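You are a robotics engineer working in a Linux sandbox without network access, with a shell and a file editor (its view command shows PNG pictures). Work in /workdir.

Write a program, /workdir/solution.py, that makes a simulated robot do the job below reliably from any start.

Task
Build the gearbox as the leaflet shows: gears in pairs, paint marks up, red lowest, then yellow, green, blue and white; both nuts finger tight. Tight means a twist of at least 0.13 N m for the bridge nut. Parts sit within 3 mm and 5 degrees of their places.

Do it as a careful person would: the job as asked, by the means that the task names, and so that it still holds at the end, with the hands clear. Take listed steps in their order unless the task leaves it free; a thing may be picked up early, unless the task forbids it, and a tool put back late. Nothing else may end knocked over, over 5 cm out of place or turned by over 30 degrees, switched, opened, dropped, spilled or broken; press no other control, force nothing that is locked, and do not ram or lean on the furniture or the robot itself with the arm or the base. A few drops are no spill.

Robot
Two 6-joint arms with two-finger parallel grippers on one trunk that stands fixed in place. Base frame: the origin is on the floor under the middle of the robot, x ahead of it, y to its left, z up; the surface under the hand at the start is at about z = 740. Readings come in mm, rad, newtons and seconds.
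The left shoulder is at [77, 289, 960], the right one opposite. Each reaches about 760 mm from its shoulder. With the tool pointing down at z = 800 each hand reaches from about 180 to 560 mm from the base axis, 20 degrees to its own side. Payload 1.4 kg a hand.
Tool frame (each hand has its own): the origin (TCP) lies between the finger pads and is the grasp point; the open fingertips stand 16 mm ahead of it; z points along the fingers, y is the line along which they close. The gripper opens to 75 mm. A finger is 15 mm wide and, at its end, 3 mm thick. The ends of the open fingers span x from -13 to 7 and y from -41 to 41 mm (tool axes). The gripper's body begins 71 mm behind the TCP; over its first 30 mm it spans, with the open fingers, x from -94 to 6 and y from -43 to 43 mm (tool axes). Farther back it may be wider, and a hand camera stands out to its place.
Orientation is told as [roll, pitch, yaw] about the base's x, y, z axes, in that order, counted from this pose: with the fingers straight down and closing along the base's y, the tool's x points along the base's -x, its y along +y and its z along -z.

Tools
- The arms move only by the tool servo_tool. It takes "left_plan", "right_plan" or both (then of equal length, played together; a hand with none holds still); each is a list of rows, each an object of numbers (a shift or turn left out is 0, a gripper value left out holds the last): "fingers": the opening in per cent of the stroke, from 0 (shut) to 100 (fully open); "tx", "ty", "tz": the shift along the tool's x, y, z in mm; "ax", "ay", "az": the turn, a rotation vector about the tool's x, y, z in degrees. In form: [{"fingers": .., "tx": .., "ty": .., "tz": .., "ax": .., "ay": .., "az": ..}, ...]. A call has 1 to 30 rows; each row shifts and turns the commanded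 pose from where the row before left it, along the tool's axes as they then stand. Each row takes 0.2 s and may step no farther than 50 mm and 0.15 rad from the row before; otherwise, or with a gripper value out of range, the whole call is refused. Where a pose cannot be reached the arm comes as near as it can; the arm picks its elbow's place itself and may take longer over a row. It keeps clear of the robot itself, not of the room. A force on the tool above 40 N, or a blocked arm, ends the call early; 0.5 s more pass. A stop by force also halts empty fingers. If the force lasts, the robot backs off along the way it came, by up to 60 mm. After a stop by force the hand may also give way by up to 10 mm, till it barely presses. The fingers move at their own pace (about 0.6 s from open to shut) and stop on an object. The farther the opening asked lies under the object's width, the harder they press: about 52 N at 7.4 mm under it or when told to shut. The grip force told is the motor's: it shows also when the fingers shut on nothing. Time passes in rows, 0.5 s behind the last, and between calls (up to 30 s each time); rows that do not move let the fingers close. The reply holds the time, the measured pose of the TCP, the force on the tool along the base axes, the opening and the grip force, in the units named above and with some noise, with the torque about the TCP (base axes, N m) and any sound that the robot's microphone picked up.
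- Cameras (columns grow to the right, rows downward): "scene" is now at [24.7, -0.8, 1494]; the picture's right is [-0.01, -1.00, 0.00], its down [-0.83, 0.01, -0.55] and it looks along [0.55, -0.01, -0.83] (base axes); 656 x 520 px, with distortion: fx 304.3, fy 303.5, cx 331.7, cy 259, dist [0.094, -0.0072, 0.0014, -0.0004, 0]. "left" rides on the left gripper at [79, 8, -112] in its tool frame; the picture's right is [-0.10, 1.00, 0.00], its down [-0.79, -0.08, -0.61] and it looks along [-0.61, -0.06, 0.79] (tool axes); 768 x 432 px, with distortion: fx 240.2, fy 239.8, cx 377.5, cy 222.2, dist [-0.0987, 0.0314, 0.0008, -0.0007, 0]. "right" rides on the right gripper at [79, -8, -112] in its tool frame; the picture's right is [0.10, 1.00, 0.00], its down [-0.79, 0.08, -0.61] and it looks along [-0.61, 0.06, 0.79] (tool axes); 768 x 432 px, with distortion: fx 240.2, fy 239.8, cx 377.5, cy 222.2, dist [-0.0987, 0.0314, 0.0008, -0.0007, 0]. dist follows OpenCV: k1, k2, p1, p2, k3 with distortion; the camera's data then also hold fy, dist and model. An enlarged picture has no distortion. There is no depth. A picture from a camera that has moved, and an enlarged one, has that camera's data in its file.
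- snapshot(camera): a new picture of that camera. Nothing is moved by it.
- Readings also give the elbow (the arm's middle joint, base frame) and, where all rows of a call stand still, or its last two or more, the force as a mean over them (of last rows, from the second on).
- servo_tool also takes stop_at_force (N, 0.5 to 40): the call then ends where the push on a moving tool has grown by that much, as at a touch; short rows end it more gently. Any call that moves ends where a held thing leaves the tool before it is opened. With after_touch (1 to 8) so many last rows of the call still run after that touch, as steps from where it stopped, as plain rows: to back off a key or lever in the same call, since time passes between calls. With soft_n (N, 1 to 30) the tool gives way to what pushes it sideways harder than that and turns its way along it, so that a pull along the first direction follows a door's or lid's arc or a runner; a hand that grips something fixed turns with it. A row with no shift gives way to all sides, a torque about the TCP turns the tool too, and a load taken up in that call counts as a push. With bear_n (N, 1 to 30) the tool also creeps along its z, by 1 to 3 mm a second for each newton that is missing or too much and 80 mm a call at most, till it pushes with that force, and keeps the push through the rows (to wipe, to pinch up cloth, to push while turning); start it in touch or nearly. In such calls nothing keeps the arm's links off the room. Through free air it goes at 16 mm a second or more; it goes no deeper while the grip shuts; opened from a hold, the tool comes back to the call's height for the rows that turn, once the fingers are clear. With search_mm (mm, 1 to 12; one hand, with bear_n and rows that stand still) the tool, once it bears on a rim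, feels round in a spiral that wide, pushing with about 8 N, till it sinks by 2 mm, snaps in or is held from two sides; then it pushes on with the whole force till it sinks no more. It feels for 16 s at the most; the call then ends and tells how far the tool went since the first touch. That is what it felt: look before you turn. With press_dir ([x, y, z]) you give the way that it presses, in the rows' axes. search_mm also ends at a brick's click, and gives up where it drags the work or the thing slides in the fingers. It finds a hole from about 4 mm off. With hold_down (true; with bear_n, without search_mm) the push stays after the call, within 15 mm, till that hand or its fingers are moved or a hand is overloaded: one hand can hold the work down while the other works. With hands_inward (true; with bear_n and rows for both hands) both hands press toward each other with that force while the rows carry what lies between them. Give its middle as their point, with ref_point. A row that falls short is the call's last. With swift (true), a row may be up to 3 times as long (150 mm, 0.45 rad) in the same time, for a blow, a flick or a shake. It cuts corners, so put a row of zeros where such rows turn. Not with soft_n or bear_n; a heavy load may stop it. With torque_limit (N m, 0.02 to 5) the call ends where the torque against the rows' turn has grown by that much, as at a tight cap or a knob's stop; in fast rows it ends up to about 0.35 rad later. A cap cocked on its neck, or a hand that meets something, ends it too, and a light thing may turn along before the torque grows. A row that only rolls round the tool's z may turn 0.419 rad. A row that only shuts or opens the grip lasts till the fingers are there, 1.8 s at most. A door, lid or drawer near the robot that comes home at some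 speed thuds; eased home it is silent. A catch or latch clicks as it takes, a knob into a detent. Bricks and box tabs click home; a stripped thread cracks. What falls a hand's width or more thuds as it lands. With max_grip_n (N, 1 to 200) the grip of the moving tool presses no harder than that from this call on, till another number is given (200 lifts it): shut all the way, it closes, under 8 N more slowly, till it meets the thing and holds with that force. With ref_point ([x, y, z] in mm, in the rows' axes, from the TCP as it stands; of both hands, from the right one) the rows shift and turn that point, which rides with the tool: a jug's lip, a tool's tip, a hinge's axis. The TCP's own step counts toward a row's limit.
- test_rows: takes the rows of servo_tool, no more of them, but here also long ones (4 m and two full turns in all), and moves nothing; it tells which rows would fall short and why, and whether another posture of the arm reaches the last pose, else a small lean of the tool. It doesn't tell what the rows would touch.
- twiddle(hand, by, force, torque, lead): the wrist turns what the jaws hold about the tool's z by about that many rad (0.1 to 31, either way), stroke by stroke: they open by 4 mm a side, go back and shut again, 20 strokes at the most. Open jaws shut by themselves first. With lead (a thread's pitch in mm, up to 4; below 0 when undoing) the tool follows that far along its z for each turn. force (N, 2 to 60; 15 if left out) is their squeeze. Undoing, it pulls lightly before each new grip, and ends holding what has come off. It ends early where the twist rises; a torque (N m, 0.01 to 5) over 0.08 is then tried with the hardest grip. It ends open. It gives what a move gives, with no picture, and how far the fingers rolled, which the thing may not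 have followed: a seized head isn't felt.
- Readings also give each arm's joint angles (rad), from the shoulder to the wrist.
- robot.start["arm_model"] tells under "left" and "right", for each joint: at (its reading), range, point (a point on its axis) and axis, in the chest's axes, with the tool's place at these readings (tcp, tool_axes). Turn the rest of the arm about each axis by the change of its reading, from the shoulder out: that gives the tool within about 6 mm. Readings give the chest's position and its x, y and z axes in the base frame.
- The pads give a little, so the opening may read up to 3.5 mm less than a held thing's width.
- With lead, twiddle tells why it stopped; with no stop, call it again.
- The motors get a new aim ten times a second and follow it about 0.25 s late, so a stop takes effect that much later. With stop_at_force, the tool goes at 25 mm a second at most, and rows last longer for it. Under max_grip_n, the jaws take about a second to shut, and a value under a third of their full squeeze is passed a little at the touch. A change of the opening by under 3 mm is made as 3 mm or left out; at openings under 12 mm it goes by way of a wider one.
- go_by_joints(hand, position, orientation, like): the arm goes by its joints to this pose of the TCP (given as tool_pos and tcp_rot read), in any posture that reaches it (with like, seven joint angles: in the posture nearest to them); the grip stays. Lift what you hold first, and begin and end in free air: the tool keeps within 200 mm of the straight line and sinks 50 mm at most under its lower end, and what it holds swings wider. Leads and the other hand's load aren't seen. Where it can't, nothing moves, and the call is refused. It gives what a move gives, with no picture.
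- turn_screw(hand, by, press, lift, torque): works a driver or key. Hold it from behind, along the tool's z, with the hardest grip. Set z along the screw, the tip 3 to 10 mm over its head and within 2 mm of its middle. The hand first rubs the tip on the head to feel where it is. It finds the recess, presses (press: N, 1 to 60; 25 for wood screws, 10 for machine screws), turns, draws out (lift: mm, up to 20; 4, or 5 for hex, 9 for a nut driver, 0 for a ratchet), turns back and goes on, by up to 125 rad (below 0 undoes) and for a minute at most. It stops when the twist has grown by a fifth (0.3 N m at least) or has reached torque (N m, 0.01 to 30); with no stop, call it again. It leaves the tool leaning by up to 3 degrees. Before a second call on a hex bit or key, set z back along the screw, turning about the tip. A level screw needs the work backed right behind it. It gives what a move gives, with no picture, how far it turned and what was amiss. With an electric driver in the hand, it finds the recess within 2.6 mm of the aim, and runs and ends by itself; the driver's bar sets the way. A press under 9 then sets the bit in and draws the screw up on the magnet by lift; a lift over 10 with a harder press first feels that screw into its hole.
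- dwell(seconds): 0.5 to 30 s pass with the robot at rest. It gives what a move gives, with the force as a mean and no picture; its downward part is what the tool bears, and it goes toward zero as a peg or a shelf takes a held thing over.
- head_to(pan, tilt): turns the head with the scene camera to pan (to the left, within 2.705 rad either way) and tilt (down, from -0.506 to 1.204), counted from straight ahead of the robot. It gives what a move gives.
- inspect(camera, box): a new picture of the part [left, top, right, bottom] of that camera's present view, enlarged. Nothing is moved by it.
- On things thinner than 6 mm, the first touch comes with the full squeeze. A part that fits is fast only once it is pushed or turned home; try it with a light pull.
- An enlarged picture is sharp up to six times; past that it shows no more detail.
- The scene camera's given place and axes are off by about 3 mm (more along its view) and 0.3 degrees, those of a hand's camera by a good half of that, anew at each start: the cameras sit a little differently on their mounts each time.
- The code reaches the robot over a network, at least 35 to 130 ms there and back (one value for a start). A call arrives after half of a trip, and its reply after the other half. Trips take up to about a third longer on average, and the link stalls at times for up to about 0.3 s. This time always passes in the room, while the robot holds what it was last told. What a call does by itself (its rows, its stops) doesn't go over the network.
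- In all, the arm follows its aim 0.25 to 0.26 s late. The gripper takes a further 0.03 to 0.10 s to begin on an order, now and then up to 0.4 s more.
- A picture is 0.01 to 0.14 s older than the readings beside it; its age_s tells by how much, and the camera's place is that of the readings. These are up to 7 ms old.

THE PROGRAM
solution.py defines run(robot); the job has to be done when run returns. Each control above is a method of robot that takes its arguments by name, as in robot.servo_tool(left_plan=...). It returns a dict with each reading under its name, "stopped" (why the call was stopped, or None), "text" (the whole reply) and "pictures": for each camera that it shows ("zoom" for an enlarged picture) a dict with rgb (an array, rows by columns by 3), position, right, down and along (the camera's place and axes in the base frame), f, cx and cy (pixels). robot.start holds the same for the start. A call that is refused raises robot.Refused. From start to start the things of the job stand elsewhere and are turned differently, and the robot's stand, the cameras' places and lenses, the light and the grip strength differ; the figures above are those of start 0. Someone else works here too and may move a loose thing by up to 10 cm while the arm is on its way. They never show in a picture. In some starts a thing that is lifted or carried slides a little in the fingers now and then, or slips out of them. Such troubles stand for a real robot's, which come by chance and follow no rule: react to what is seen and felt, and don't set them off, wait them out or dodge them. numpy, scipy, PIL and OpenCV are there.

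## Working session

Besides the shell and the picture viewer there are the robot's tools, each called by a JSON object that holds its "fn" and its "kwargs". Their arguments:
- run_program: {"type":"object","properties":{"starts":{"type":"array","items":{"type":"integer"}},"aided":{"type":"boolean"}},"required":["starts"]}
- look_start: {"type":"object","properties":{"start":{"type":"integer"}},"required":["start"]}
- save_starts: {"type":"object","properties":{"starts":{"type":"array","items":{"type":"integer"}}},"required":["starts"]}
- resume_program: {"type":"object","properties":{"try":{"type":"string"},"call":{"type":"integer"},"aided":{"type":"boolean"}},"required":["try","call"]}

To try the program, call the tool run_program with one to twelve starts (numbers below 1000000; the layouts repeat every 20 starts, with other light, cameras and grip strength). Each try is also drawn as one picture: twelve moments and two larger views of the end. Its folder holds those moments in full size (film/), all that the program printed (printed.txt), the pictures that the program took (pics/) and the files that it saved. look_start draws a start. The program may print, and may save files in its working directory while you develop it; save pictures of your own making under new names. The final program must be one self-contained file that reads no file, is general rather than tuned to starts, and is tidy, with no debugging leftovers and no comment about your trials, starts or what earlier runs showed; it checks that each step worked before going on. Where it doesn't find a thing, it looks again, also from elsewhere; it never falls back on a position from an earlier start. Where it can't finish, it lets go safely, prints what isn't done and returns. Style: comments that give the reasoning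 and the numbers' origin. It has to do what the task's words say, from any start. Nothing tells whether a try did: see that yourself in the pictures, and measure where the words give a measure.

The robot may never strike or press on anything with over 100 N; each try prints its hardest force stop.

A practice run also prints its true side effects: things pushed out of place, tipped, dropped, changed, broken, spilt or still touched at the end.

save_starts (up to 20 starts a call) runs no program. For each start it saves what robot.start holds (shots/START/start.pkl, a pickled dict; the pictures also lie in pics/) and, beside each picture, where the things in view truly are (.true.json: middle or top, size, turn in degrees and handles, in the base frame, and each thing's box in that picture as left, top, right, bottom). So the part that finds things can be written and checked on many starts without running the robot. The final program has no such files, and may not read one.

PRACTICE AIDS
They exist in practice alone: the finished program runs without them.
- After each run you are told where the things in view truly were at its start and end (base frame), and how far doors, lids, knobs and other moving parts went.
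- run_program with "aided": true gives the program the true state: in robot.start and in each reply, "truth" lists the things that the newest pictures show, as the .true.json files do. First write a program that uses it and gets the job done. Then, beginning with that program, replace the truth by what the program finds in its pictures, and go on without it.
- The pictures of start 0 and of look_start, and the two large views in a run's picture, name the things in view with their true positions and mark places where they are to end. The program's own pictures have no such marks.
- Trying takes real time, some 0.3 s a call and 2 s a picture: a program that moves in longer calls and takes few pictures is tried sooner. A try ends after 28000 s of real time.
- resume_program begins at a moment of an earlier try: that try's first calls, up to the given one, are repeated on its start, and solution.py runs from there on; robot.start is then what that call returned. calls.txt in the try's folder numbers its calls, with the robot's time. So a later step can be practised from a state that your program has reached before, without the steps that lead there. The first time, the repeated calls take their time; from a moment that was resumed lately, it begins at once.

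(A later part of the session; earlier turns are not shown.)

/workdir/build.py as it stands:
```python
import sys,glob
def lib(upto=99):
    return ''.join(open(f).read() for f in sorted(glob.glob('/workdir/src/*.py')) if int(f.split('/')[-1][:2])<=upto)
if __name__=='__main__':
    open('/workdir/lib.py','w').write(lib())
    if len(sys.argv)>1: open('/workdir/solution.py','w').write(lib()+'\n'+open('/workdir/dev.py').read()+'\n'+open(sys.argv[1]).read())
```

```bash
cd /workdir && sed -n 1,420p solution.py
```

```text
"""Builds the five-speed gearbox as its leaflet shows: the shafts, the collars, the gear pairs from red
to white, the sleeves, the bridge, and the two nuts.

The arms are soft and their readings are some degrees off, while the parts fit to half a millimetre.
So the arms first calibrate themselves by their cameras.  Then, for each part, the scene camera tells
where it is, and the hand's camera measures it before the grip, in the fingers, and against the place
that it is going to.  Each step is checked by sight; a part that was moved or has fallen is looked
for, taken up as it lies, and put in again.
"""
from contextlib import suppress
from copy import copy
from functools import lru_cache
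from itertools import combinations_with_replacement, product

import cv2
import numpy as np
import scipy.sparse as sparse
from scipy.sparse.csgraph import connected_components
from scipy.spatial.distance import cdist
from scipy.spatial.transform import Rotation


# ------------------------------------------------------------------------------------------------
# Geometry.  Lengths are in mm, angles in rad, everything in the base frame unless said otherwise.
# ------------------------------------------------------------------------------------------------
UP = np.array([0.0, 0.0, 1.0])
TOOL_DOWN = np.diag([-1.0, 1.0, -1.0])      # the pose from which roll, pitch and yaw are counted


class Trouble(Exception):
    """A step did not work; the text says what is amiss."""


def vec(*values):
    return np.array(values, float)


def norm(v):
    return float(np.linalg.norm(v))


def unit(v):
    return v / np.maximum(np.linalg.norm(v, axis=-1, keepdims=True), 1e-12)


def wrap(angle, period=2 * np.pi):
    return (angle + period / 2) % period - period / 2


def turn(rotvec):
    return cv2.Rodrigues(np.asarray(rotvec, float))[0]


def turn_of(matrix):
    return Rotation.from_matrix(matrix).as_rotvec()


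def squared_up(matrix):
    """The rotation nearest to a matrix whose entries were rounded."""
    u, _, vt = np.linalg.svd(matrix)
    return u @ vt


def cross_matrix(v):
    return np.cross(np.eye(3), v[..., None, :])


def tool_axes(yaw, lean):
    """Tool axes with a level closing line, the fingers leaning forward from straight down."""
    return turn(yaw * UP) @ turn(vec(0, -lean, 0)) @ TOOL_DOWN


def swing(a, b):
    """The shortest rotation that takes the unit vector a to b."""
    axis = np.cross(a, b)
    return turn(unit(axis) * np.arctan2(norm(axis), a @ b))


def yaw_of(R):
    """How far axes with a level y are turned about the upright."""
    return np.arctan2(-R[0, 1], R[1, 1])


def heading(angle):
    """Level unit vectors at these angles from the base's x."""
    angle = np.asarray(angle, float)
    return np.stack([np.cos(angle), np.sin(angle), np.zeros_like(angle)], -1)


def rigid_fit(a, b):
    """The shift and turn that bring the points a nearest to the points b."""
    a, b = np.array(a), np.array(b)
    R = Rotation.align_vectors(b - b.mean(0), a - a.mean(0))[0].as_matrix()
    return b.mean(0) - R @ a.mean(0), R


def at_height(point, z):
    return vec(point[0], point[1], z)


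def sample(image, pixels):
    """An image's channels at these pixels, interpolated."""
    flat = np.asarray(pixels, np.float32).reshape(-1, 2)
    grid = np.resize(flat, (len(flat) // 1024 + 1, 1024, 2))     # remap wants short rows
    values = cv2.remap(image, grid, None, cv2.INTER_LINEAR, borderMode=cv2.BORDER_REPLICATE)
    return values.reshape(-1, image.shape[2])[:len(flat)].reshape(*np.shape(pixels)[:-1], image.shape[2])


class View:
    """A picture with its camera: R's columns are the picture's right, down and along."""

    def __init__(self, picture):
        self.rgb = picture["rgb"]
        self.image = self.rgb.astype(np.float32)
        self.size = vec(self.rgb.shape[1], self.rgb.shape[0])
        self.pos = np.array(picture["position"], float)
        self.R = squared_up(np.array([picture["right"], picture["down"], picture["along"]]).T)
        self.f = vec(picture["f"], picture.get("fy", picture["f"]))
        self.centre = vec(picture["cx"], picture["cy"]) - 0.5     # told from the pixel's corner
        self.dist = picture.get("dist")
        self.hand = None     # for a hand's camera: the tool's place and axes, its gap, what it holds

    def distort(self, xy):
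        if self.dist is None:
            return xy
        k1, k2, p1, p2, k3 = self.dist
        x, y = xy[..., 0], xy[..., 1]
        r2 = x * x + y * y
        gain = 1 + r2 * (k1 + r2 * (k2 + r2 * k3))
        return np.stack([x * gain + 2 * p1 * x * y + p2 * (r2 + 2 * x * x),
                         y * gain + p1 * (r2 + 2 * y * y) + 2 * p2 * x * y], -1)

    def project(self, points):
        local = (np.asarray(points, float) - self.pos) @ self.R
        # The clip keeps points beside or behind the camera out of the picture.
        xy = np.clip(local[..., :2] / np.maximum(local[..., 2:], 1e-3), -2.5, 2.5)
        return self.distort(xy) * self.f + self.centre

    def bearings(self, pixels):
        """Unit rays through these pixels of an enlarged picture, in the camera's axes."""
        xy = (np.asarray(pixels, float) - self.centre) / self.f
        return unit(np.concatenate([xy, np.ones_like(xy[..., :1])], -1))

    def inside(self, pixels, margin=1.0):
        return np.all((pixels >= margin) & (pixels <= self.size - 1 - margin), -1)

    def scale(self, point):
        """Pixels per mm at a point."""
        return self.f[0] / max((point - self.pos) @ self.R[:, 2], 1.0)

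    def sample(self, pixels):
        return sample(self.image, pixels)

    def colours(self, points):
        return self.sample(self.project(points))


# ------------------------------------------------------------------------------------------------
# The arm's kinematics, and how its true pose differs from what the motors tell.
# ------------------------------------------------------------------------------------------------
class Chain:
    """The six moving joints of one arm, from robot.start["arm_model"]."""

    def __init__(self, model, chest):
        self.moving = [i for i, (low, high) in enumerate(model["range"]) if high > low]
        self.q0 = np.array(model["at"])[self.moving]
        self.limits = np.array(model["range"])[self.moving]
        self.points = np.array(model["point"])[self.moving] + chest
        self.axes = unit(np.array(model["axis"])[self.moving])
        self.tcp = np.array(model["tcp"]) + chest
        self.R = squared_up(np.array(model["tool_axes"]).T)

    def moved(self, shift, R):
        """The same chain, turned about the origin and shifted."""
        chain = copy(self)
        chain.points, chain.axes = shift + self.points @ R.T, self.axes @ R.T
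        chain.tcp, chain.R = shift + R @ self.tcp, R @ self.R
        return chain

    def frames(self, q):
        """The tool's position and axes, and a point and the axis of each joint."""
        R, t, points, axes = np.eye(3), np.zeros(3), [], []
        for point, axis, angle in zip(self.points, self.axes, q - self.q0):
            points.append(R @ point + t)
            axes.append(R @ axis)
            step = turn(axis * angle)
            t, R = t + R @ (point - step @ point), R @ step
        return R @ self.tcp + t, R @ self.R, np.array(points), np.array(axes)

    def pose(self, q):
        return self.frames(q)[:2]

    def jacobian(self, q, point=None):
        """Shift of the TCP (or of a point that rides with it) and turn, per rad of each joint."""
        tcp, _, points, axes = self.frames(q)
        return np.vstack([np.cross(axes, (tcp if point is None else point) - points).T, axes.T])

    def solve(self, p, R, q):
        """Joint angles for a pose by damped least squares, and by how much they miss it."""
        weight = np.repeat([1.0, 200.0], 3)      # a turn counts by what it moves the wrist
        for _ in range(30):
            now, axes = self.pose(q)
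            miss = weight * np.r_[p - now, turn_of(R @ axes.T)]
            if norm(miss) < 0.005:
                break
            J = weight[:, None] * self.jacobian(q)
            step = np.linalg.solve(J.T @ J + 25 * np.eye(6), J.T @ miss)
            q = np.clip(q + step * min(1, 0.3 / np.abs(step).max()), *self.limits.T)
        return q, norm(miss)

    def gravity(self, q, load=0.0):
        """The torque (N m) of the links' weight, and of a load (kg) at the TCP, on each joint."""
        tcp, _, points, axes = self.frames(q)
        # Rough masses of upper arm, forearm, the two wrist links and the gripper of a light arm.
        masses = [(1, 1.3, (points[1] + points[2]) / 2), (2, 1.0, (points[2] + points[3]) / 2),
                  (3, 0.45, points[4]), (4, 0.4, points[5]), (5, 0.7, (points[5] + tcp) / 2),
                  (5, load, tcp)]
        torque = np.zeros(6)
        for last, mass, centre in masses:
            lever = np.cross(centre - points[:last + 1], -UP)
            torque[:last + 1] += 9.81e-3 * mass * np.sum(axes[:last + 1] * lever, 1)
        return torque

STROKE = 75.0                # the gripper's full opening
# An arm's errors, with how large each may be before any picture is taken: six joint offsets (the
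# tool is told to be off by 2 to 6 degrees), the camera's shift and turn on its mount (told: 1.7 mm
# and 0.17 degrees), the give of joints 2 to 5 under their load, in rad per N m, the play of joint 1,
# which bears no weight, so that its link trails the motor, and the shoulder's shift and tilt.
ERROR_SPREAD = np.r_[np.radians([0.5, 2, 2, 3, 3, 4]), [1.7] * 3, [0.003] * 3,
                     3e-4, 3e-4, 3e-3, 3e-3, 1.2e-3, [15] * 3, [0.01] * 2]
ERROR_GUESS = np.r_[np.zeros(12), 5e-4, 3e-4, 5e-3, 7e-3, 2.4e-3, np.zeros(5)]
# What the model leaves unexplained in each joint from one posture to the next.
JOINT_SCATTER = np.radians([0.06, 0.04, 0.04, 0.05, 0.07, 0.07])


class Posture:
    """Motor angles, where link 1 lies in its play (-1 to 1), and the load (kg) in the hand."""

    def __init__(self, q, slack=0.0, load=0.0):
        self.q, self.slack, self.load = q, slack, load


class ArmModel:
    """Turns motor angles into the true pose of the tool and of its camera, and back."""

    def __init__(self, name, start):
        self.name = name
        self.chain = Chain(start["arm_model"][name], np.round(start["chest position"]))
        self.links = self.chain      # `chain` is what the robot reckons with, `links` the true one
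        self.errors = ERROR_GUESS.copy()
        self.lens = View(start["pictures"][name])
        p, R = self.chain.tcp, self.chain.R
        self.mount = R.T @ (self.lens.pos - p), R.T @ self.lens.R

    def correct(self, change):
        self.errors = self.errors + change
        shoulder, tilt = self.chain.points[0], turn(np.r_[self.errors[20:], 0])
        self.links = self.chain.moved(shoulder - tilt @ shoulder + self.errors[17:20], tilt)

    def deviation(self, posture):
        """Link angles minus motor angles."""
        give = np.r_[0, self.errors[12:16], 0] * self.chain.gravity(posture.q, posture.load)
        return self.errors[:6] + give + np.r_[posture.slack * self.errors[16], np.zeros(5)]

    def tool_pose(self, posture):
        return self.links.pose(posture.q + self.deviation(posture))

    def true_mount(self):
        return self.mount[0] + self.errors[6:9], turn(self.errors[9:12]) @ self.mount[1]

    def camera_pose(self, posture):
        (p, R), (shift, axes) = self.tool_pose(posture), self.true_mount()
        return p + R @ shift, R @ axes

    def error_effects(self, posture):
        """How each of the errors shifts and turns the camera."""
        q, camera = posture.q + self.deviation(posture), self.camera_pose(posture)[0]
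        by_joint, by_shoulder = self.links.jacobian(q, camera), np.eye(6)
        by_load = by_joint * self.chain.gravity(posture.q, posture.load)
        by_shoulder[:3, 3:] = -cross_matrix(camera - self.links.points[0])
        return np.hstack([by_joint, np.kron(np.eye(2), self.links.pose(q)[1]), by_load[:, 1:5],
                          by_joint[:, :1] * posture.slack, by_shoulder[:, :5]])


# ------------------------------------------------------------------------------------------------
# Moving an arm to true poses.


# ------------------------------------------------------------------------------------------------
# How far each motor's aim must lead for the joint to slip, from hysteresis loops of small steps.
STICTION = vec(0.0035, 0.010, 0.006, 0.005, 0.004, 0.004)
SOFTNESS = 1 / vec(80, 80, 80, 9, 9, 10)     # rad that a motor yields per N m, from weighed loads
PARK = vec(270, 450, 1000)      # of the left hand: out of the scene camera's view of the mat
ELBOW_OUT = vec(0.3, 0.6, 1.2, 1.0, 1.57, 0.0)      # an ordinary working posture, to solve from


def eased(count):
    """Fractions of a way for so many rows, gentle at both ends."""
    t = np.arange(1, count + 1) / count
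    return t if count < 4 else (t + t * t * (3 - 2 * t) * 2) / 3


def paced(first, aims):
    """The aims with more put between them, so that none of the four joints that carry the hand turns
    fast, least of all near the end, where the soft arm would swing on."""
    path = np.array([first, *aims])
    steps = np.abs(np.diff(path[:, :4], axis=0)).max(1)
    counts = (steps / np.minimum(0.12, 0.04 + 0.4 * (steps.sum() - steps.cumsum()))).astype(int) + 1
    return [aim for a, b, count in zip(path, path[1:], counts) for aim in np.linspace(a, b, count + 1)[1:]]


class Arm(ArmModel):
    def __init__(self, robot, name):
        super().__init__(name, robot.start)
        self.robot = robot
        self.side = 1 if name == "left" else -1
        self.parking = PARK * [1, self.side, 1], tool_axes(0, 0.3)
        self.posture = Posture(self.chain.q0)
        self.bias = np.zeros(6)          # added to the motors' aims, against unforeseen shortfalls
        self.held, self.still = None, False
        self.read(robot.start)
        # The pose that the robot was last sent to, which it does not tell, and the true pose meant.
        self.command, self.goal = self.chain.pose(self.posture.q), (self.p, self.R)

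    # -- readings
    def read(self, reply):
        """Takes in a reply.  Its joint angles are rounded to 0.1 degree; the TCP refines them."""
        value = lambda key: np.array(reply[f"{self.name}_{key}"], float)
        q = value("joint angles")[self.chain.moving]
        p, R = self.chain.pose(q)
        told = Rotation.from_euler("xyz", value("tcp_rot")).as_matrix() @ TOOL_DOWN
        weight = np.r_[[1 / 0.05] * 3, [1 / 6e-4] * 9]
        J = np.vstack([self.chain.jacobian(q), np.eye(6)])
        miss = np.r_[value("tool_pos") - p, turn_of(told @ R.T), np.zeros(6)]
        self.moved_to(q + np.linalg.lstsq(weight[:, None] * J, weight * miss, rcond=None)[0])
        self.gap, self.reply = float(value("finger_gap")), reply

    def moved_to(self, q):
        slack = self.posture.slack - (q[0] - self.posture.q[0]) / max(self.errors[16], 1e-4)
        self.posture = Posture(q, np.clip(slack, -1, 1), self.posture.load)
        self.p, self.R = self.tool_pose(self.posture)

    def rest(self):
        """Waits till the arm has stopped swinging."""
        for _ in range(6):
            if self.still:
                break
            before = self.p
            self.read(self.robot.dwell(seconds=0.5))
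            self.still = norm(self.p - before) < 0.5

    def look(self, points=None):
        """A picture, free of distortion, of the part of the view that holds these points (or of
        all of it), with the camera where it truly is."""
        self.rest()
        self.lens.pos, self.lens.R = self.camera_pose(self.posture)
        view = View(self.robot.inspect(camera=self.name, box=box_round(self.lens, points))["pictures"]["zoom"])
        view.pos, view.R, view.hand = self.lens.pos, self.lens.R, (self.p, self.R, self.gap, self.held)
        return view

    # -- planning
    def links_for(self, p, R, near=None, bend=0.7):
        """Link angles for a true pose, or None where a joint comes near its limit or the elbow is
        bent less than `bend`; at 0.7 the arm has 14 mm of reach to spare."""
        q, miss = self.links.solve(p, R, ELBOW_OUT if near is None else near)
        low, high = self.chain.limits.T + self.errors[:6]
        return q if miss < 0.2 and q[2] > bend and np.all((q > low + 0.04) & (q < high - 0.04)) else None

    def ease(self, p, R):
        """How far the joints stay from their limits in a true pose; 0 out of reach."""
        q = self.links_for(p, R)
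        return 0.0 if q is None else min(np.abs(q[:, None] - self.chain.limits).min(), q[2] - 0.5)

    def poses_to(self, p, R, step, start=None):
        """Poses along a straight line from the last goal, about `step` apart."""
        p0, R0 = self.goal if start is None else start
        spin = turn_of(R @ R0.T)
        count = max(1, int(np.ceil(max(norm(p - p0) / step, norm(spin) / 0.08))))
        return [(p0 + t * (p - p0), turn(t * spin) @ R0) for t in eased(count)]

    def aims_for(self, poses):
        """Motor aims that bring the tool through these true poses, with friction, play and load
        allowed for.  A joint that need not move is aimed where it is, so that friction holds it."""
        aims, way, slack, motors = [], np.zeros(6), self.posture.slack, self.posture.q
        links = passed = motors + self.deviation(self.posture)
        for p, R in poses:
            links = self.links.solve(p, R, links)[0]
            moves = np.abs(links - passed) > 6e-4
            way, passed = np.where(moves, np.sign(links - passed), way), np.where(moves, links, passed)
            slack = -way[0] if way[0] else slack
            motors = links - self.deviation(Posture(motors, slack, self.posture.load))
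            burden = self.chain.gravity(motors, self.posture.load) - self.chain.gravity(motors)
            aims.append(motors + way * STICTION - burden * SOFTNESS + self.bias)
        self.goal, self.expected = poses[-1], motors
        return paced(self.posture.q, aims)

    def rows_for(self, aims, opening=None):
        """servo_tool rows that take the command through these motor aims.  The robot rounds a row to
        0.1 mm and 0.01 degrees, so each row makes up for the rounding of the one before."""
        rows, (p, R) = [], self.command
        for to, axes in map(self.chain.pose, aims):
            for left in range(int(max(norm(to - p) / 48, norm(turn_of(R.T @ axes)) / 0.145)) + 1, 0, -1):
                shift = np.round(R.T @ (to - p) / left, 1)
                spin = np.round(np.degrees(turn_of(R.T @ axes)) / left, 2)
                rows.append(dict(zip(("tx", "ty", "tz", "ax", "ay", "az"), map(float, (*shift, *spin)))))
                p, R = p + R @ shift, R @ turn(np.radians(spin))
        self.command = p, R
        if opening is not None:
            rows[0]["fingers"] = float(np.clip(100 * opening / STROKE, 0, 100))
        return rows

    # -- moving
    def call(self, tool, **arguments):
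        """Runs one of the robot's moves.  One that is cut short leaves the command where the arm is."""
        self.still = False
        try:
            self.read(tool(**arguments))
            why = self.reply["stopped"]
        except self.robot.Refused as refusal:
            why = str(refusal)
```

```bash
cd /workdir && sed -n 1085,1260p solution.py
```

```text
        score = np.full(likely.shape, -1.0)
        score[likely] = edge_scores(shape.round_part(), view, middle, np.eye(3),
                                    places[likely] - middle, step * view.scale(middle))
        rough += [(score.flat[i], view, places.reshape(-1, 3)[i]) for i in peaks(score, 5)]
    for _, view, p in sorted(rough, key=lambda r: -r[0])[:10]:
        turns = [turn(spin * UP) for spin in np.arange(0, shape.period or 0.01, 0.05)]
        R = max(turns, key=lambda R: edge_scores(shape, view, p, R, np.zeros(3), step * view.scale(p)))
        pose = fit(shape, view, Pose(p, R, (1.5, 1.5, 0.3), 0.005, 0.1))
        found.append((likeness(part, view, pose, by_teeth=True), Pose(pose.p, pose.R), view))
    return [(pose, view) for value, pose, view in sorted(found, key=lambda f: -f[0]) if value > 0.3]


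def cross_bearings(priors, views):
    """Where gears are by the bearings in which these pictures show them near their priors.  Those
    seen fewer than three times, or from within 20 degrees, are left out."""
    sightings, found = {gear: [] for gear in priors}, {}
    for view, (gear, prior) in product(views, priors.items()):
        if view.scale(prior.p) > 0.5 and view.inside(view.project(prior.p), 25):
            pose = fit(gear.shape, view, prior)
            if likeness(gear, view, pose) > 0.08:     # the hubs are but a few pixels wide
                sightings[gear].append((view.pos, unit(pose.p - view.pos)))
    for gear, lines in sightings.items():
        while len(lines) >= 3:
            eyes, rays = np.transpose(lines, (1, 0, 2))
            point = triangulate(eyes, rays, np.zeros(len(lines), int), pull=0.0)[0]
            miss = np.linalg.norm(np.cross(point - eyes, rays), axis=1)
            if miss.max() < 1.5:
                if (rays @ rays.T).min() < np.cos(0.35):
                    found[gear] = point
                break
            del lines[miss.argmax()]
    return found


def rigid_fit_of_most(a, b):
    """A rigid fit without the pairs that stay over 5 mm apart: a gear may have been moved."""
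    while len(a) >= 5:
        shift, R = rigid_fit(a, b)
        miss = np.linalg.norm(shift + np.array(a) @ R.T - b, axis=1)
        if miss.max() < 5:
            return shift, R
        a, b = (np.delete(points, miss.argmax(), 0) for points in (a, b))
    raise Trouble("the hand cameras show too few gears to level the frame by")


def areas(rows, columns):
    xs, ys = np.linspace(*TABLE[:2], rows + 1), np.linspace(*TABLE[2:], columns + 1)
    return [(*xs[i:i + 2], *ys[j:j + 2]) for i, j in product(range(rows), range(columns))]


def scene_tiles(robot, rows, columns, pan=0.0, tilt=1.0):
    """The table in so many enlarged pictures of the scene camera."""
    robot.head_to(pan=pan, tilt=tilt)
    lens, tiles = View(robot.snapshot(camera="scene")["pictures"]["scene"]), []
    for area in areas(rows, columns):
        corners = list(product(area[:2] + vec(-25, 25), area[2:] + vec(-25, 25), (MAT, SHAFT_TOP + 5)))
        tiles.append((View(robot.inspect(camera="scene", box=box_round(lens, corners))["pictures"]["zoom"]), area))
    return tiles


def hand_tiles(arm):
    """What a hand's camera shows well of the table, in areas small enough to be seen from one angle."""
    view, cells = arm.look(), areas(4, 9)
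    middles = np.array([(np.mean(cell[:2]), np.mean(cell[2:]), MAT + 15) for cell in cells])
    shown = view.inside(view.project(middles), 20) & ~behind_hand(view, middles)
    return [(view, cell) for cell, middle, seen in zip(cells, middles, shown) if seen and view.scale(middle) > 0.55]


def observe(arm, shape, prior, turns=((0, 0, 0),)):
    """Takes an enlarged picture of where a thing should be, and fits its shape there."""
    spread = 2.5 * np.sqrt(np.diag(prior.cov)[:3])
    view = arm.look(prior.point(shape.corners(4)) + np.array(list(product(*zip(-spread, spread)))) @ prior.R.T)
    return fit(shape, view, prior, turns), view


def sight(arm, part, prior, shape=None, turns=((0, 0, 0),), enough=0.25):
    """Measures a part where it should be; what does not show is looked at again from higher up.
    A part in full view gives a likeness of 0.4 to 0.8, and a half hidden one down to 0.2.  An empty
    place gives up to 0.25 if the tint does not tell against it."""
    for rise, least in ((0, enough), (15, 0.65 * enough)):
        if rise:
            arm.go(arm.goal[0] + rise * UP, step=8)
        pose, view = observe(arm, shape or part.outline(), prior, turns)
        if likeness(part, view, pose) > least:
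            part.pose = pose
            return pose
    raise Trouble(f"the {part.name} is not to be seen where it should be")


# ------------------------------------------------------------------------------------------------
# Finding a part that has fallen, and may lie any way.


# ------------------------------------------------------------------------------------------------
# For each kind of part: the steps in place and turn that its edges cannot slip through, and how far
# from upright it may lie.  Rings and shafts are alike at both ends, and the long bridge lands flat.
LYING = {"shaft": (3.0, 0.09, np.pi / 2), "ring": (1.5, 0.22, np.pi / 2), "gear": (1.5, 0.22, np.pi),
         "nut": (1.5, 0.22, np.pi), "bridge": (3.0, 0.1, 0.2)}


def changes(before, after):
    """The areas of the table that look different in two sets of tiles from the same place."""
    grid = table_grid(TABLE, 1.5, MAT + 12)
    differs = np.zeros(grid.shape, np.float32)
    for (old, (x0, x1, y0, y1)), (new, _) in zip(before, after):
        within = np.all((grid[..., :2] >= (x0, y0)) & (grid[..., :2] < (x1, y1)), -1)
        differs[within] = new.colours(grid[within]) - old.colours(grid[within])
    # Smoothed so, the pictures' grain stays under 6 grey levels, and a part gives 20 and more.
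    differs = cv2.GaussianBlur(np.abs(cv2.GaussianBlur(differs, (0, 0), 1)).max(2), (0, 0), 4)
    count, labels = cv2.connectedComponents(np.uint8(differs > 14))
    patches = [grid[labels == label] for label in range(1, count)]
    return [area_round(patch, 6) for patch in patches if len(patch) > 20]


def area_round(points, margin):
    (x0, y0, _), (x1, y1, _) = np.min(points, 0) - margin, np.max(points, 0) + margin
    return x0, x1, y0, y1


def middle_of(area):
    return vec(np.mean(area[:2]), np.mean(area[2:]), MAT + 12)


def leanings(step, most):
    """Turns that lean the upright every way by up to `most`, about `step` apart."""
    rounds = [(tilt, int(2 * np.pi * np.sin(tilt) / step) + 1) for tilt in np.linspace(0, most, round(most / step) + 1)]
    return [turn(tilt * axis) for tilt, count in rounds for axis in heading(2 * np.pi * np.arange(count) / count)]


def tinted(part, view, p, R):
    """0 to 1: how well the colours at these places suit the part's top; a gear's underside is bare."""
    shows = (part.kind != "bridge") & ((view.pos - p) @ R[:, 2] > (0 if part.kind == "gear" else -np.inf))
    return np.where(shows, tint_likeness(view.colours(p[..., None, :] + part.mark[::3] @ R.T), part.tint).mean(-1), 0.7)


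def telling(part, view, p, R):
    """Whether a fit at this pose would mean anything: seen edge-on a gear fits any line, and seen
    end-on a shaft fits any ring."""
    facing = np.abs(unit(view.pos - p) @ R[:, 2])
    return facing > 0.4 if part.kind == "gear" else facing < (0.8 if part.kind == "shaft" else 1.1)


def resting_poses(part, view, area, count):
    """The poses of a coarse grid, with the part's lowest point on the mat, that suit a picture best."""
    step, spacing, most = LYING[part.kind]
    shape = part.whole.round_part() if part.kind == "gear" else part.whole
    body, rays = points_of(part.blocks)[:, :3] - part.centre, table_grid(area, step, MAT + 12) - view.pos
    blur, poses = step * view.scale(middle_of(area)), []
    for lean, spin in product(leanings(spacing, most), np.arange(0, shape.period or spacing, spacing)):
        R = lean @ turn(spin * UP)
        places = view.pos + rays * (MAT - (body @ R[2]).min() - view.pos[2]) / rays[..., 2:] - R @ part.centre
        middle, usable = places.mean((0, 1)), telling(part, view, places, R)
        if usable.any():
            score = (edge_scores(shape, view, middle, R, places - middle, blur)
                     * (0.3 + tinted(part, view, places, R)) * usable)
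            poses += [(score.flat[i], places.reshape(-1, 3)[i], R) for i in peaks(score, 3)]
    return [pose[1:] for pose in sorted(poses, key=lambda pose: -pose[0])[:count]]


def shaken(shape, view, p, R, reach, angle):
    """The best of many poses within so much of a shift and a turn from p, R: its score, p and R."""
    shifts, spins = np.random.default_rng(0).uniform(-1, 1, (2, 1500, 3)) * vec(reach, angle)[:, None, None]
    score = edge_scores(shape, view, p, R, shifts, max(0.6 * reach * view.scale(p), 1), spins)
    best, pivot = score.argmax(), visible_edges(shape, view, p, R)[0].mean(0)
    return score[best], pivot + shifts[best] + turn(spins[best]) @ (p - pivot), turn(spins[best]) @ R


def search_fallen(part, view, area):
    """Where a picture shows a part in an area of the table: the likeliest poses, as (likeness, pose)."""
    (step, spacing, _), shape, found = LYING[part.kind], part.whole, []
    rough = [shaken(shape, view, p, R, step, 0.7 * spacing) for p, R in resting_poses(part, view, area, 120)]
    for _, p, R in sorted(rough, key=lambda r: -r[0] * (0.3 + tinted(part, view, *r[1:])))[:12]:
        _, p, R = shaken(shape, view, p, R, 0.6 * step, 0.3 * spacing)
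        prior, ray = Pose(p + R @ part.centre, R, 0.7, 0.08, 0.05), unit(p - view.pos)
        prior.cov[:3, :3] += np.outer(ray, ray) * 8 ** 2     # it may rest on something else
        pose = prior = prior.at(-part.centre)
```

```bash
cd /workdir && grep -n "head_to\|twiddle\|go_by" runs/072_start150/calls.txt | tail -40 | tr '\n' ';'; echo; grep -n "head_to\|twiddle\|go_by" runs/072_start149/calls.txt | tail -40 | tr '\n' ';'; ls runs/072_start150/pics | head; cat ed.py | head -40; cat final.py
```

```text
194:194 329.0 s head_to;223:223 376.9 s go_by_joints;224:224 378.1 s head_to;252:252 424.7 s go_by_joints;253:253 425.8 s head_to;282:282 476.0 s go_by_joints;283:283 477.1 s head_to;310:310 524.2 s go_by_joints;311:311 525.4 s head_to;338:338 571.7 s go_by_joints;339:339 572.8 s head_to;366:366 617.8 s go_by_joints;367:367 619.0 s head_to;398:398 676.9 s go_by_joints;399:399 678.1 s head_to;427:427 729.1 s go_by_joints;428:428 730.3 s head_to;457:457 777.6 s go_by_joints;458:458 778.7 s head_to;489:489 829.0 s go_by_joints;490:490 830.2 s head_to;520:520 877.5 s go_by_joints;521:521 878.7 s head_to;533:533 894.2 s go_by_joints;537:537 904.3 s go_by_joints;538:538 905.5 s head_to;546:546 919.4 s go_by_joints;572:572 971.9 s go_by_joints;573:573 973.1 s head_to;603:603 1021.4 s go_by_joints;604:604 1022.5 s head_to;615:615 1038.6 s go_by_joints;649:649 1113.8 s go_by_joints;650:650 1115.0 s head_to;680:680 1162.0 s go_by_joints;807:807 1550.5 s go_by_joints;808:808 1551.7 s head_to;828:828 1588.1 s go_by_joints;854:854 1632.2 s go_by_joints;985:985 1986.2 s go_by_joints;
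134:134 234.1 s head_to;165:165 278.0 s go_by_joints;166:166 279.1 s head_to;194:194 324.8 s go_by_joints;195:195 325.9 s head_to;225:225 373.8 s go_by_joints;226:226 374.9 s head_to;253:253 421.7 s go_by_joints;254:254 422.8 s head_to;286:286 473.9 s go_by_joints;287:287 475.0 s head_to;315:315 521.8 s go_by_joints;316:316 522.9 s head_to;345:345 569.5 s go_by_joints;346:346 570.6 s head_to;373:373 639.3 s go_by_joints;374:374 640.5 s head_to;403:403 695.1 s go_by_joints;404:404 696.3 s head_to;432:432 752.8 s go_by_joints;433:433 753.9 s head_to;462:462 799.1 s go_by_joints;463:463 800.2 s head_to;493:493 849.7 s go_by_joints;494:494 850.8 s head_to;524:524 895.9 s go_by_joints;525:525 897.0 s head_to;554:554 946.5 s go_by_joints;555:555 947.7 s head_to;586:586 995.7 s go_by_joints;587:587 996.9 s head_to;598:598 1012.5 s go_by_joints;633:633 1078.0 s go_by_joints;634:634 1079.2 s head_to;662:662 1122.1 s go_by_joints;794:794 1495.3 s go_by_joints;795:795 1496.4 s head_to;815:815 1536.2 s go_by_joints;841:841 1576.5 s go_by_joints;970:970 1920.2 s go_by_joints;000_left.json
000_left.png
000_right.json
000_right.png
000_scene.json
000_scene.png
004_scene.json
004_scene.png
005_zoom.json
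005_zoom.png
def sub(f,a,b,n=1):
    f='/workdir/src/'+[x for x in __import__('os').listdir('/workdir/src') if x.startswith(f)][0]
    s=open(f).read();assert s.count(a)>=1,(f,a);open(f,'w').write(s.replace(a,b) if n==0 else s.replace(a,b,n))
def redef(f,name,text):
    """replace a top-level def/class by name"""
    import re
    f='/workdir/src/'+[x for x in __import__('os').listdir('/workdir/src') if x.startswith(f)][0]
    s=open(f).read();m=re.search(r'^(def|class) '+name+r'\b',s,re.M);assert m,name
    e=re.search(r'\n\n\n(?=\S)',s[m.start():]);end=m.start()+e.start()+1 if e else len(s)
    open(f,'w').write(s[:m.start()]+text.strip('\n')+'\n'+s[end:])
def remove(f,name):
    import glob
    redef(f,name,'@@');p=glob.glob('/workdir/src/%s*'%f)[0];s=open(p).read().replace('@@\n\n\n','');open(p,'w').write(s)
import re,sys
from build import lib
s=lib()
s='\n'.join(l for l in s.split('\n') if not l.endswith('# DEV'))
a='def run(robot):\n    work(Bench(robot))\n\n\ndef work(bench, first=0):\n';assert a in s
s=s.replace(a,'def run(robot):\n    bench = Bench(robot)\n').replace('"[:110])','")')
s=re.sub(r'\n+(# -{90,}\n# [A-Z])',r'\n\n\n\1',s)
s=open('header.txt').read()+s
open(sys.argv[1] if len(sys.argv)>1 else 'solution.py','w').write(s)
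assert not re.search(r'\bnote\(|\bst\(|checkpoint|\.dev\b|located\(',s)
```

```bash
cd /workdir && sed -n 518,560p runs/072_start150/calls.txt | tr '\n' ';'; ls runs/072_start150/pics | grep png | awk -F_ '$1>=521 && $1<=548' | tr '\n' ' '
python3 - <<'E'
import cv2,glob,os,numpy as np
fs=[f for f in sorted(glob.glob('/workdir/runs/072_start150/pics/*.png')) if 523<=int(os.path.basename(f).split('_')[0])<=550]
ims=[]
for f in fs:
    im=cv2.imread(f);s=min(380/im.shape[1],260/im.shape[0]);im=cv2.resize(im,None,fx=s,fy=s,interpolation=cv2.INTER_AREA)
    t=np.zeros((260,380,3),np.uint8);t[:im.shape[0],:im.shape[1]]=im;cv2.putText(t,os.path.basename(f),(4,16),0,0.5,(0,255,0),1);ims.append(t)
while len(ims)%4: ims.append(np.zeros_like(ims[0]))
cv2.imwrite('/workdir/m2.png',np.vstack([np.hstack(ims[i:i+4]) for i in range(0,len(ims),4)]))
E
```

```text
518 870.5 s inspect;519 876.6 s servo_tool;520 877.5 s go_by_joints;521 878.7 s head_to;522 878.8 s snapshot;523 879.0 s inspect;524 879.1 s inspect;525 886.6 s servo_tool;526 887.8 s dwell;527 887.9 s inspect;528 889.5 s servo_tool;529 890.7 s dwell;530 890.9 s inspect;531 892.2 s dwell;532 893.3 s dwell;533 894.2 s go_by_joints;534 895.5 s servo_tool;535 897.4 s servo_tool;536 903.4 s servo_tool;537 904.3 s go_by_joints;538 905.5 s head_to;539 905.6 s snapshot;540 905.8 s inspect;541 906.0 s inspect;542 911.8 s servo_tool;543 912.9 s dwell;544 913.0 s inspect;545 918.5 s servo_tool;546 919.4 s go_by_joints;547 932.4 s servo_tool;548 933.5 s dwell;549 933.7 s inspect;550 935.7 s servo_tool;551 937.4 s servo_tool;552 938.5 s servo_tool;553 940.4 s servo_tool;554 941.5 s dwell;555 941.9 s inspect;556 942.1 s inspect;557 942.5 s inspect;558 950.1 s servo_tool;559 951.3 s dwell;560 951.4 s inspect;529_zoom.png 533_scene.png 534_zoom.png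 535_zoom.png 538_zoom.png 545_zoom.png 548_zoom.png 
```

View /workdir/m2.png

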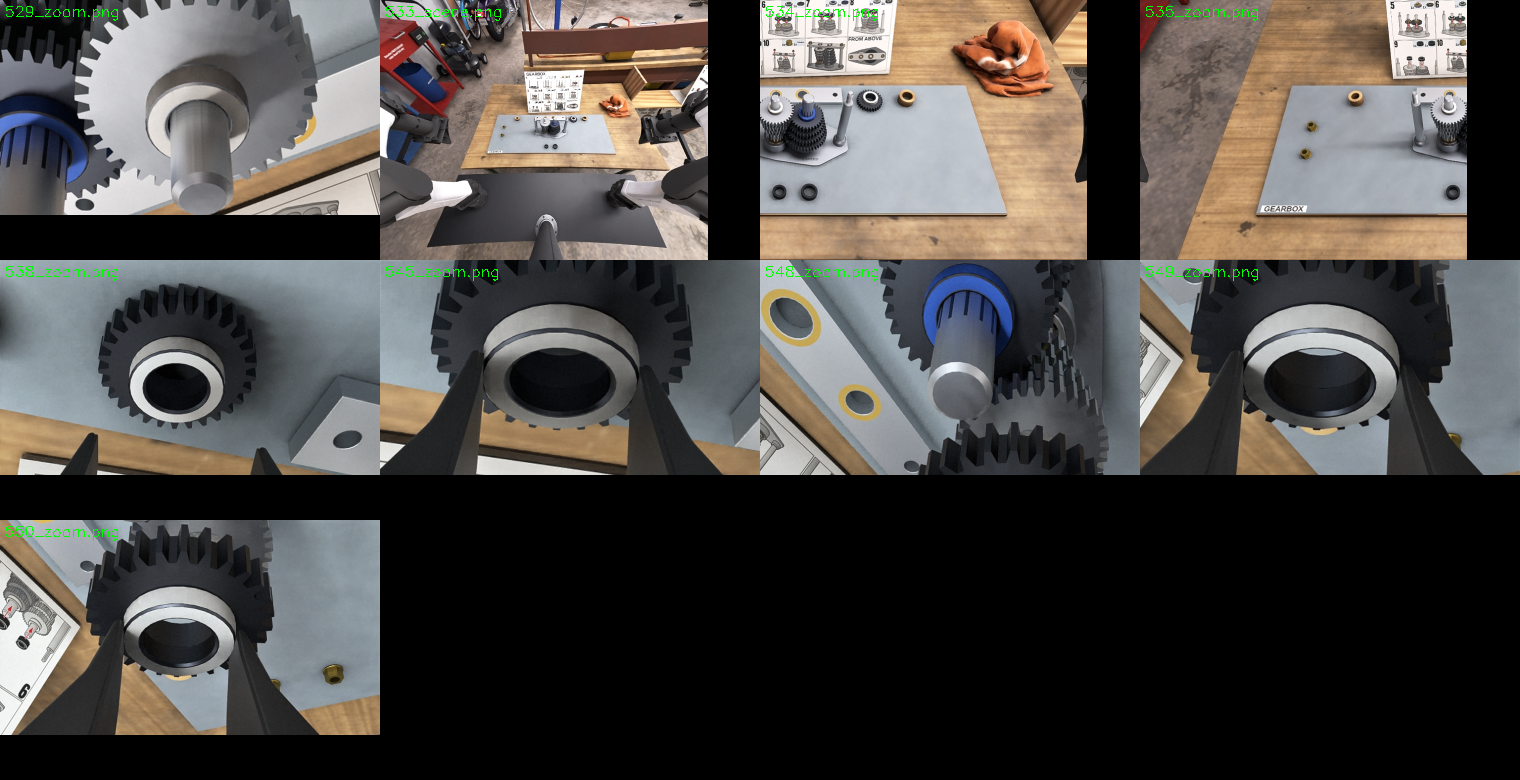

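```bash
cd /workdir && python3 - <<'E'
import cv2,glob,os,numpy as np
fs=[f for f in sorted(glob.glob('/workdir/runs/072_start150/pics/*.png')) if 565<=int(os.path.basename(f).split('_')[0])<=610]
ims=[]
for f in fs[:20]:
    im=cv2.imread(f);s=min(380/im.shape[1],260/im.shape[0]);im=cv2.resize(im,None,fx=s,fy=s,interpolation=cv2.INTER_AREA)
    t=np.zeros((260,380,3),np.uint8);t[:im.shape[0],:im.shape[1]]=im;cv2.putText(t,os.path.basename(f),(4,16),0,0.5,(0,255,0),1);ims.append(t)
while len(ims)%4: ims.append(np.zeros_like(ims[0]))
cv2.imwrite('/workdir/m2.png',np.vstack([np.hstack(ims[i:i+4]) for i in range(0,len(ims),4)]))
E
```

```text
(no output)
```

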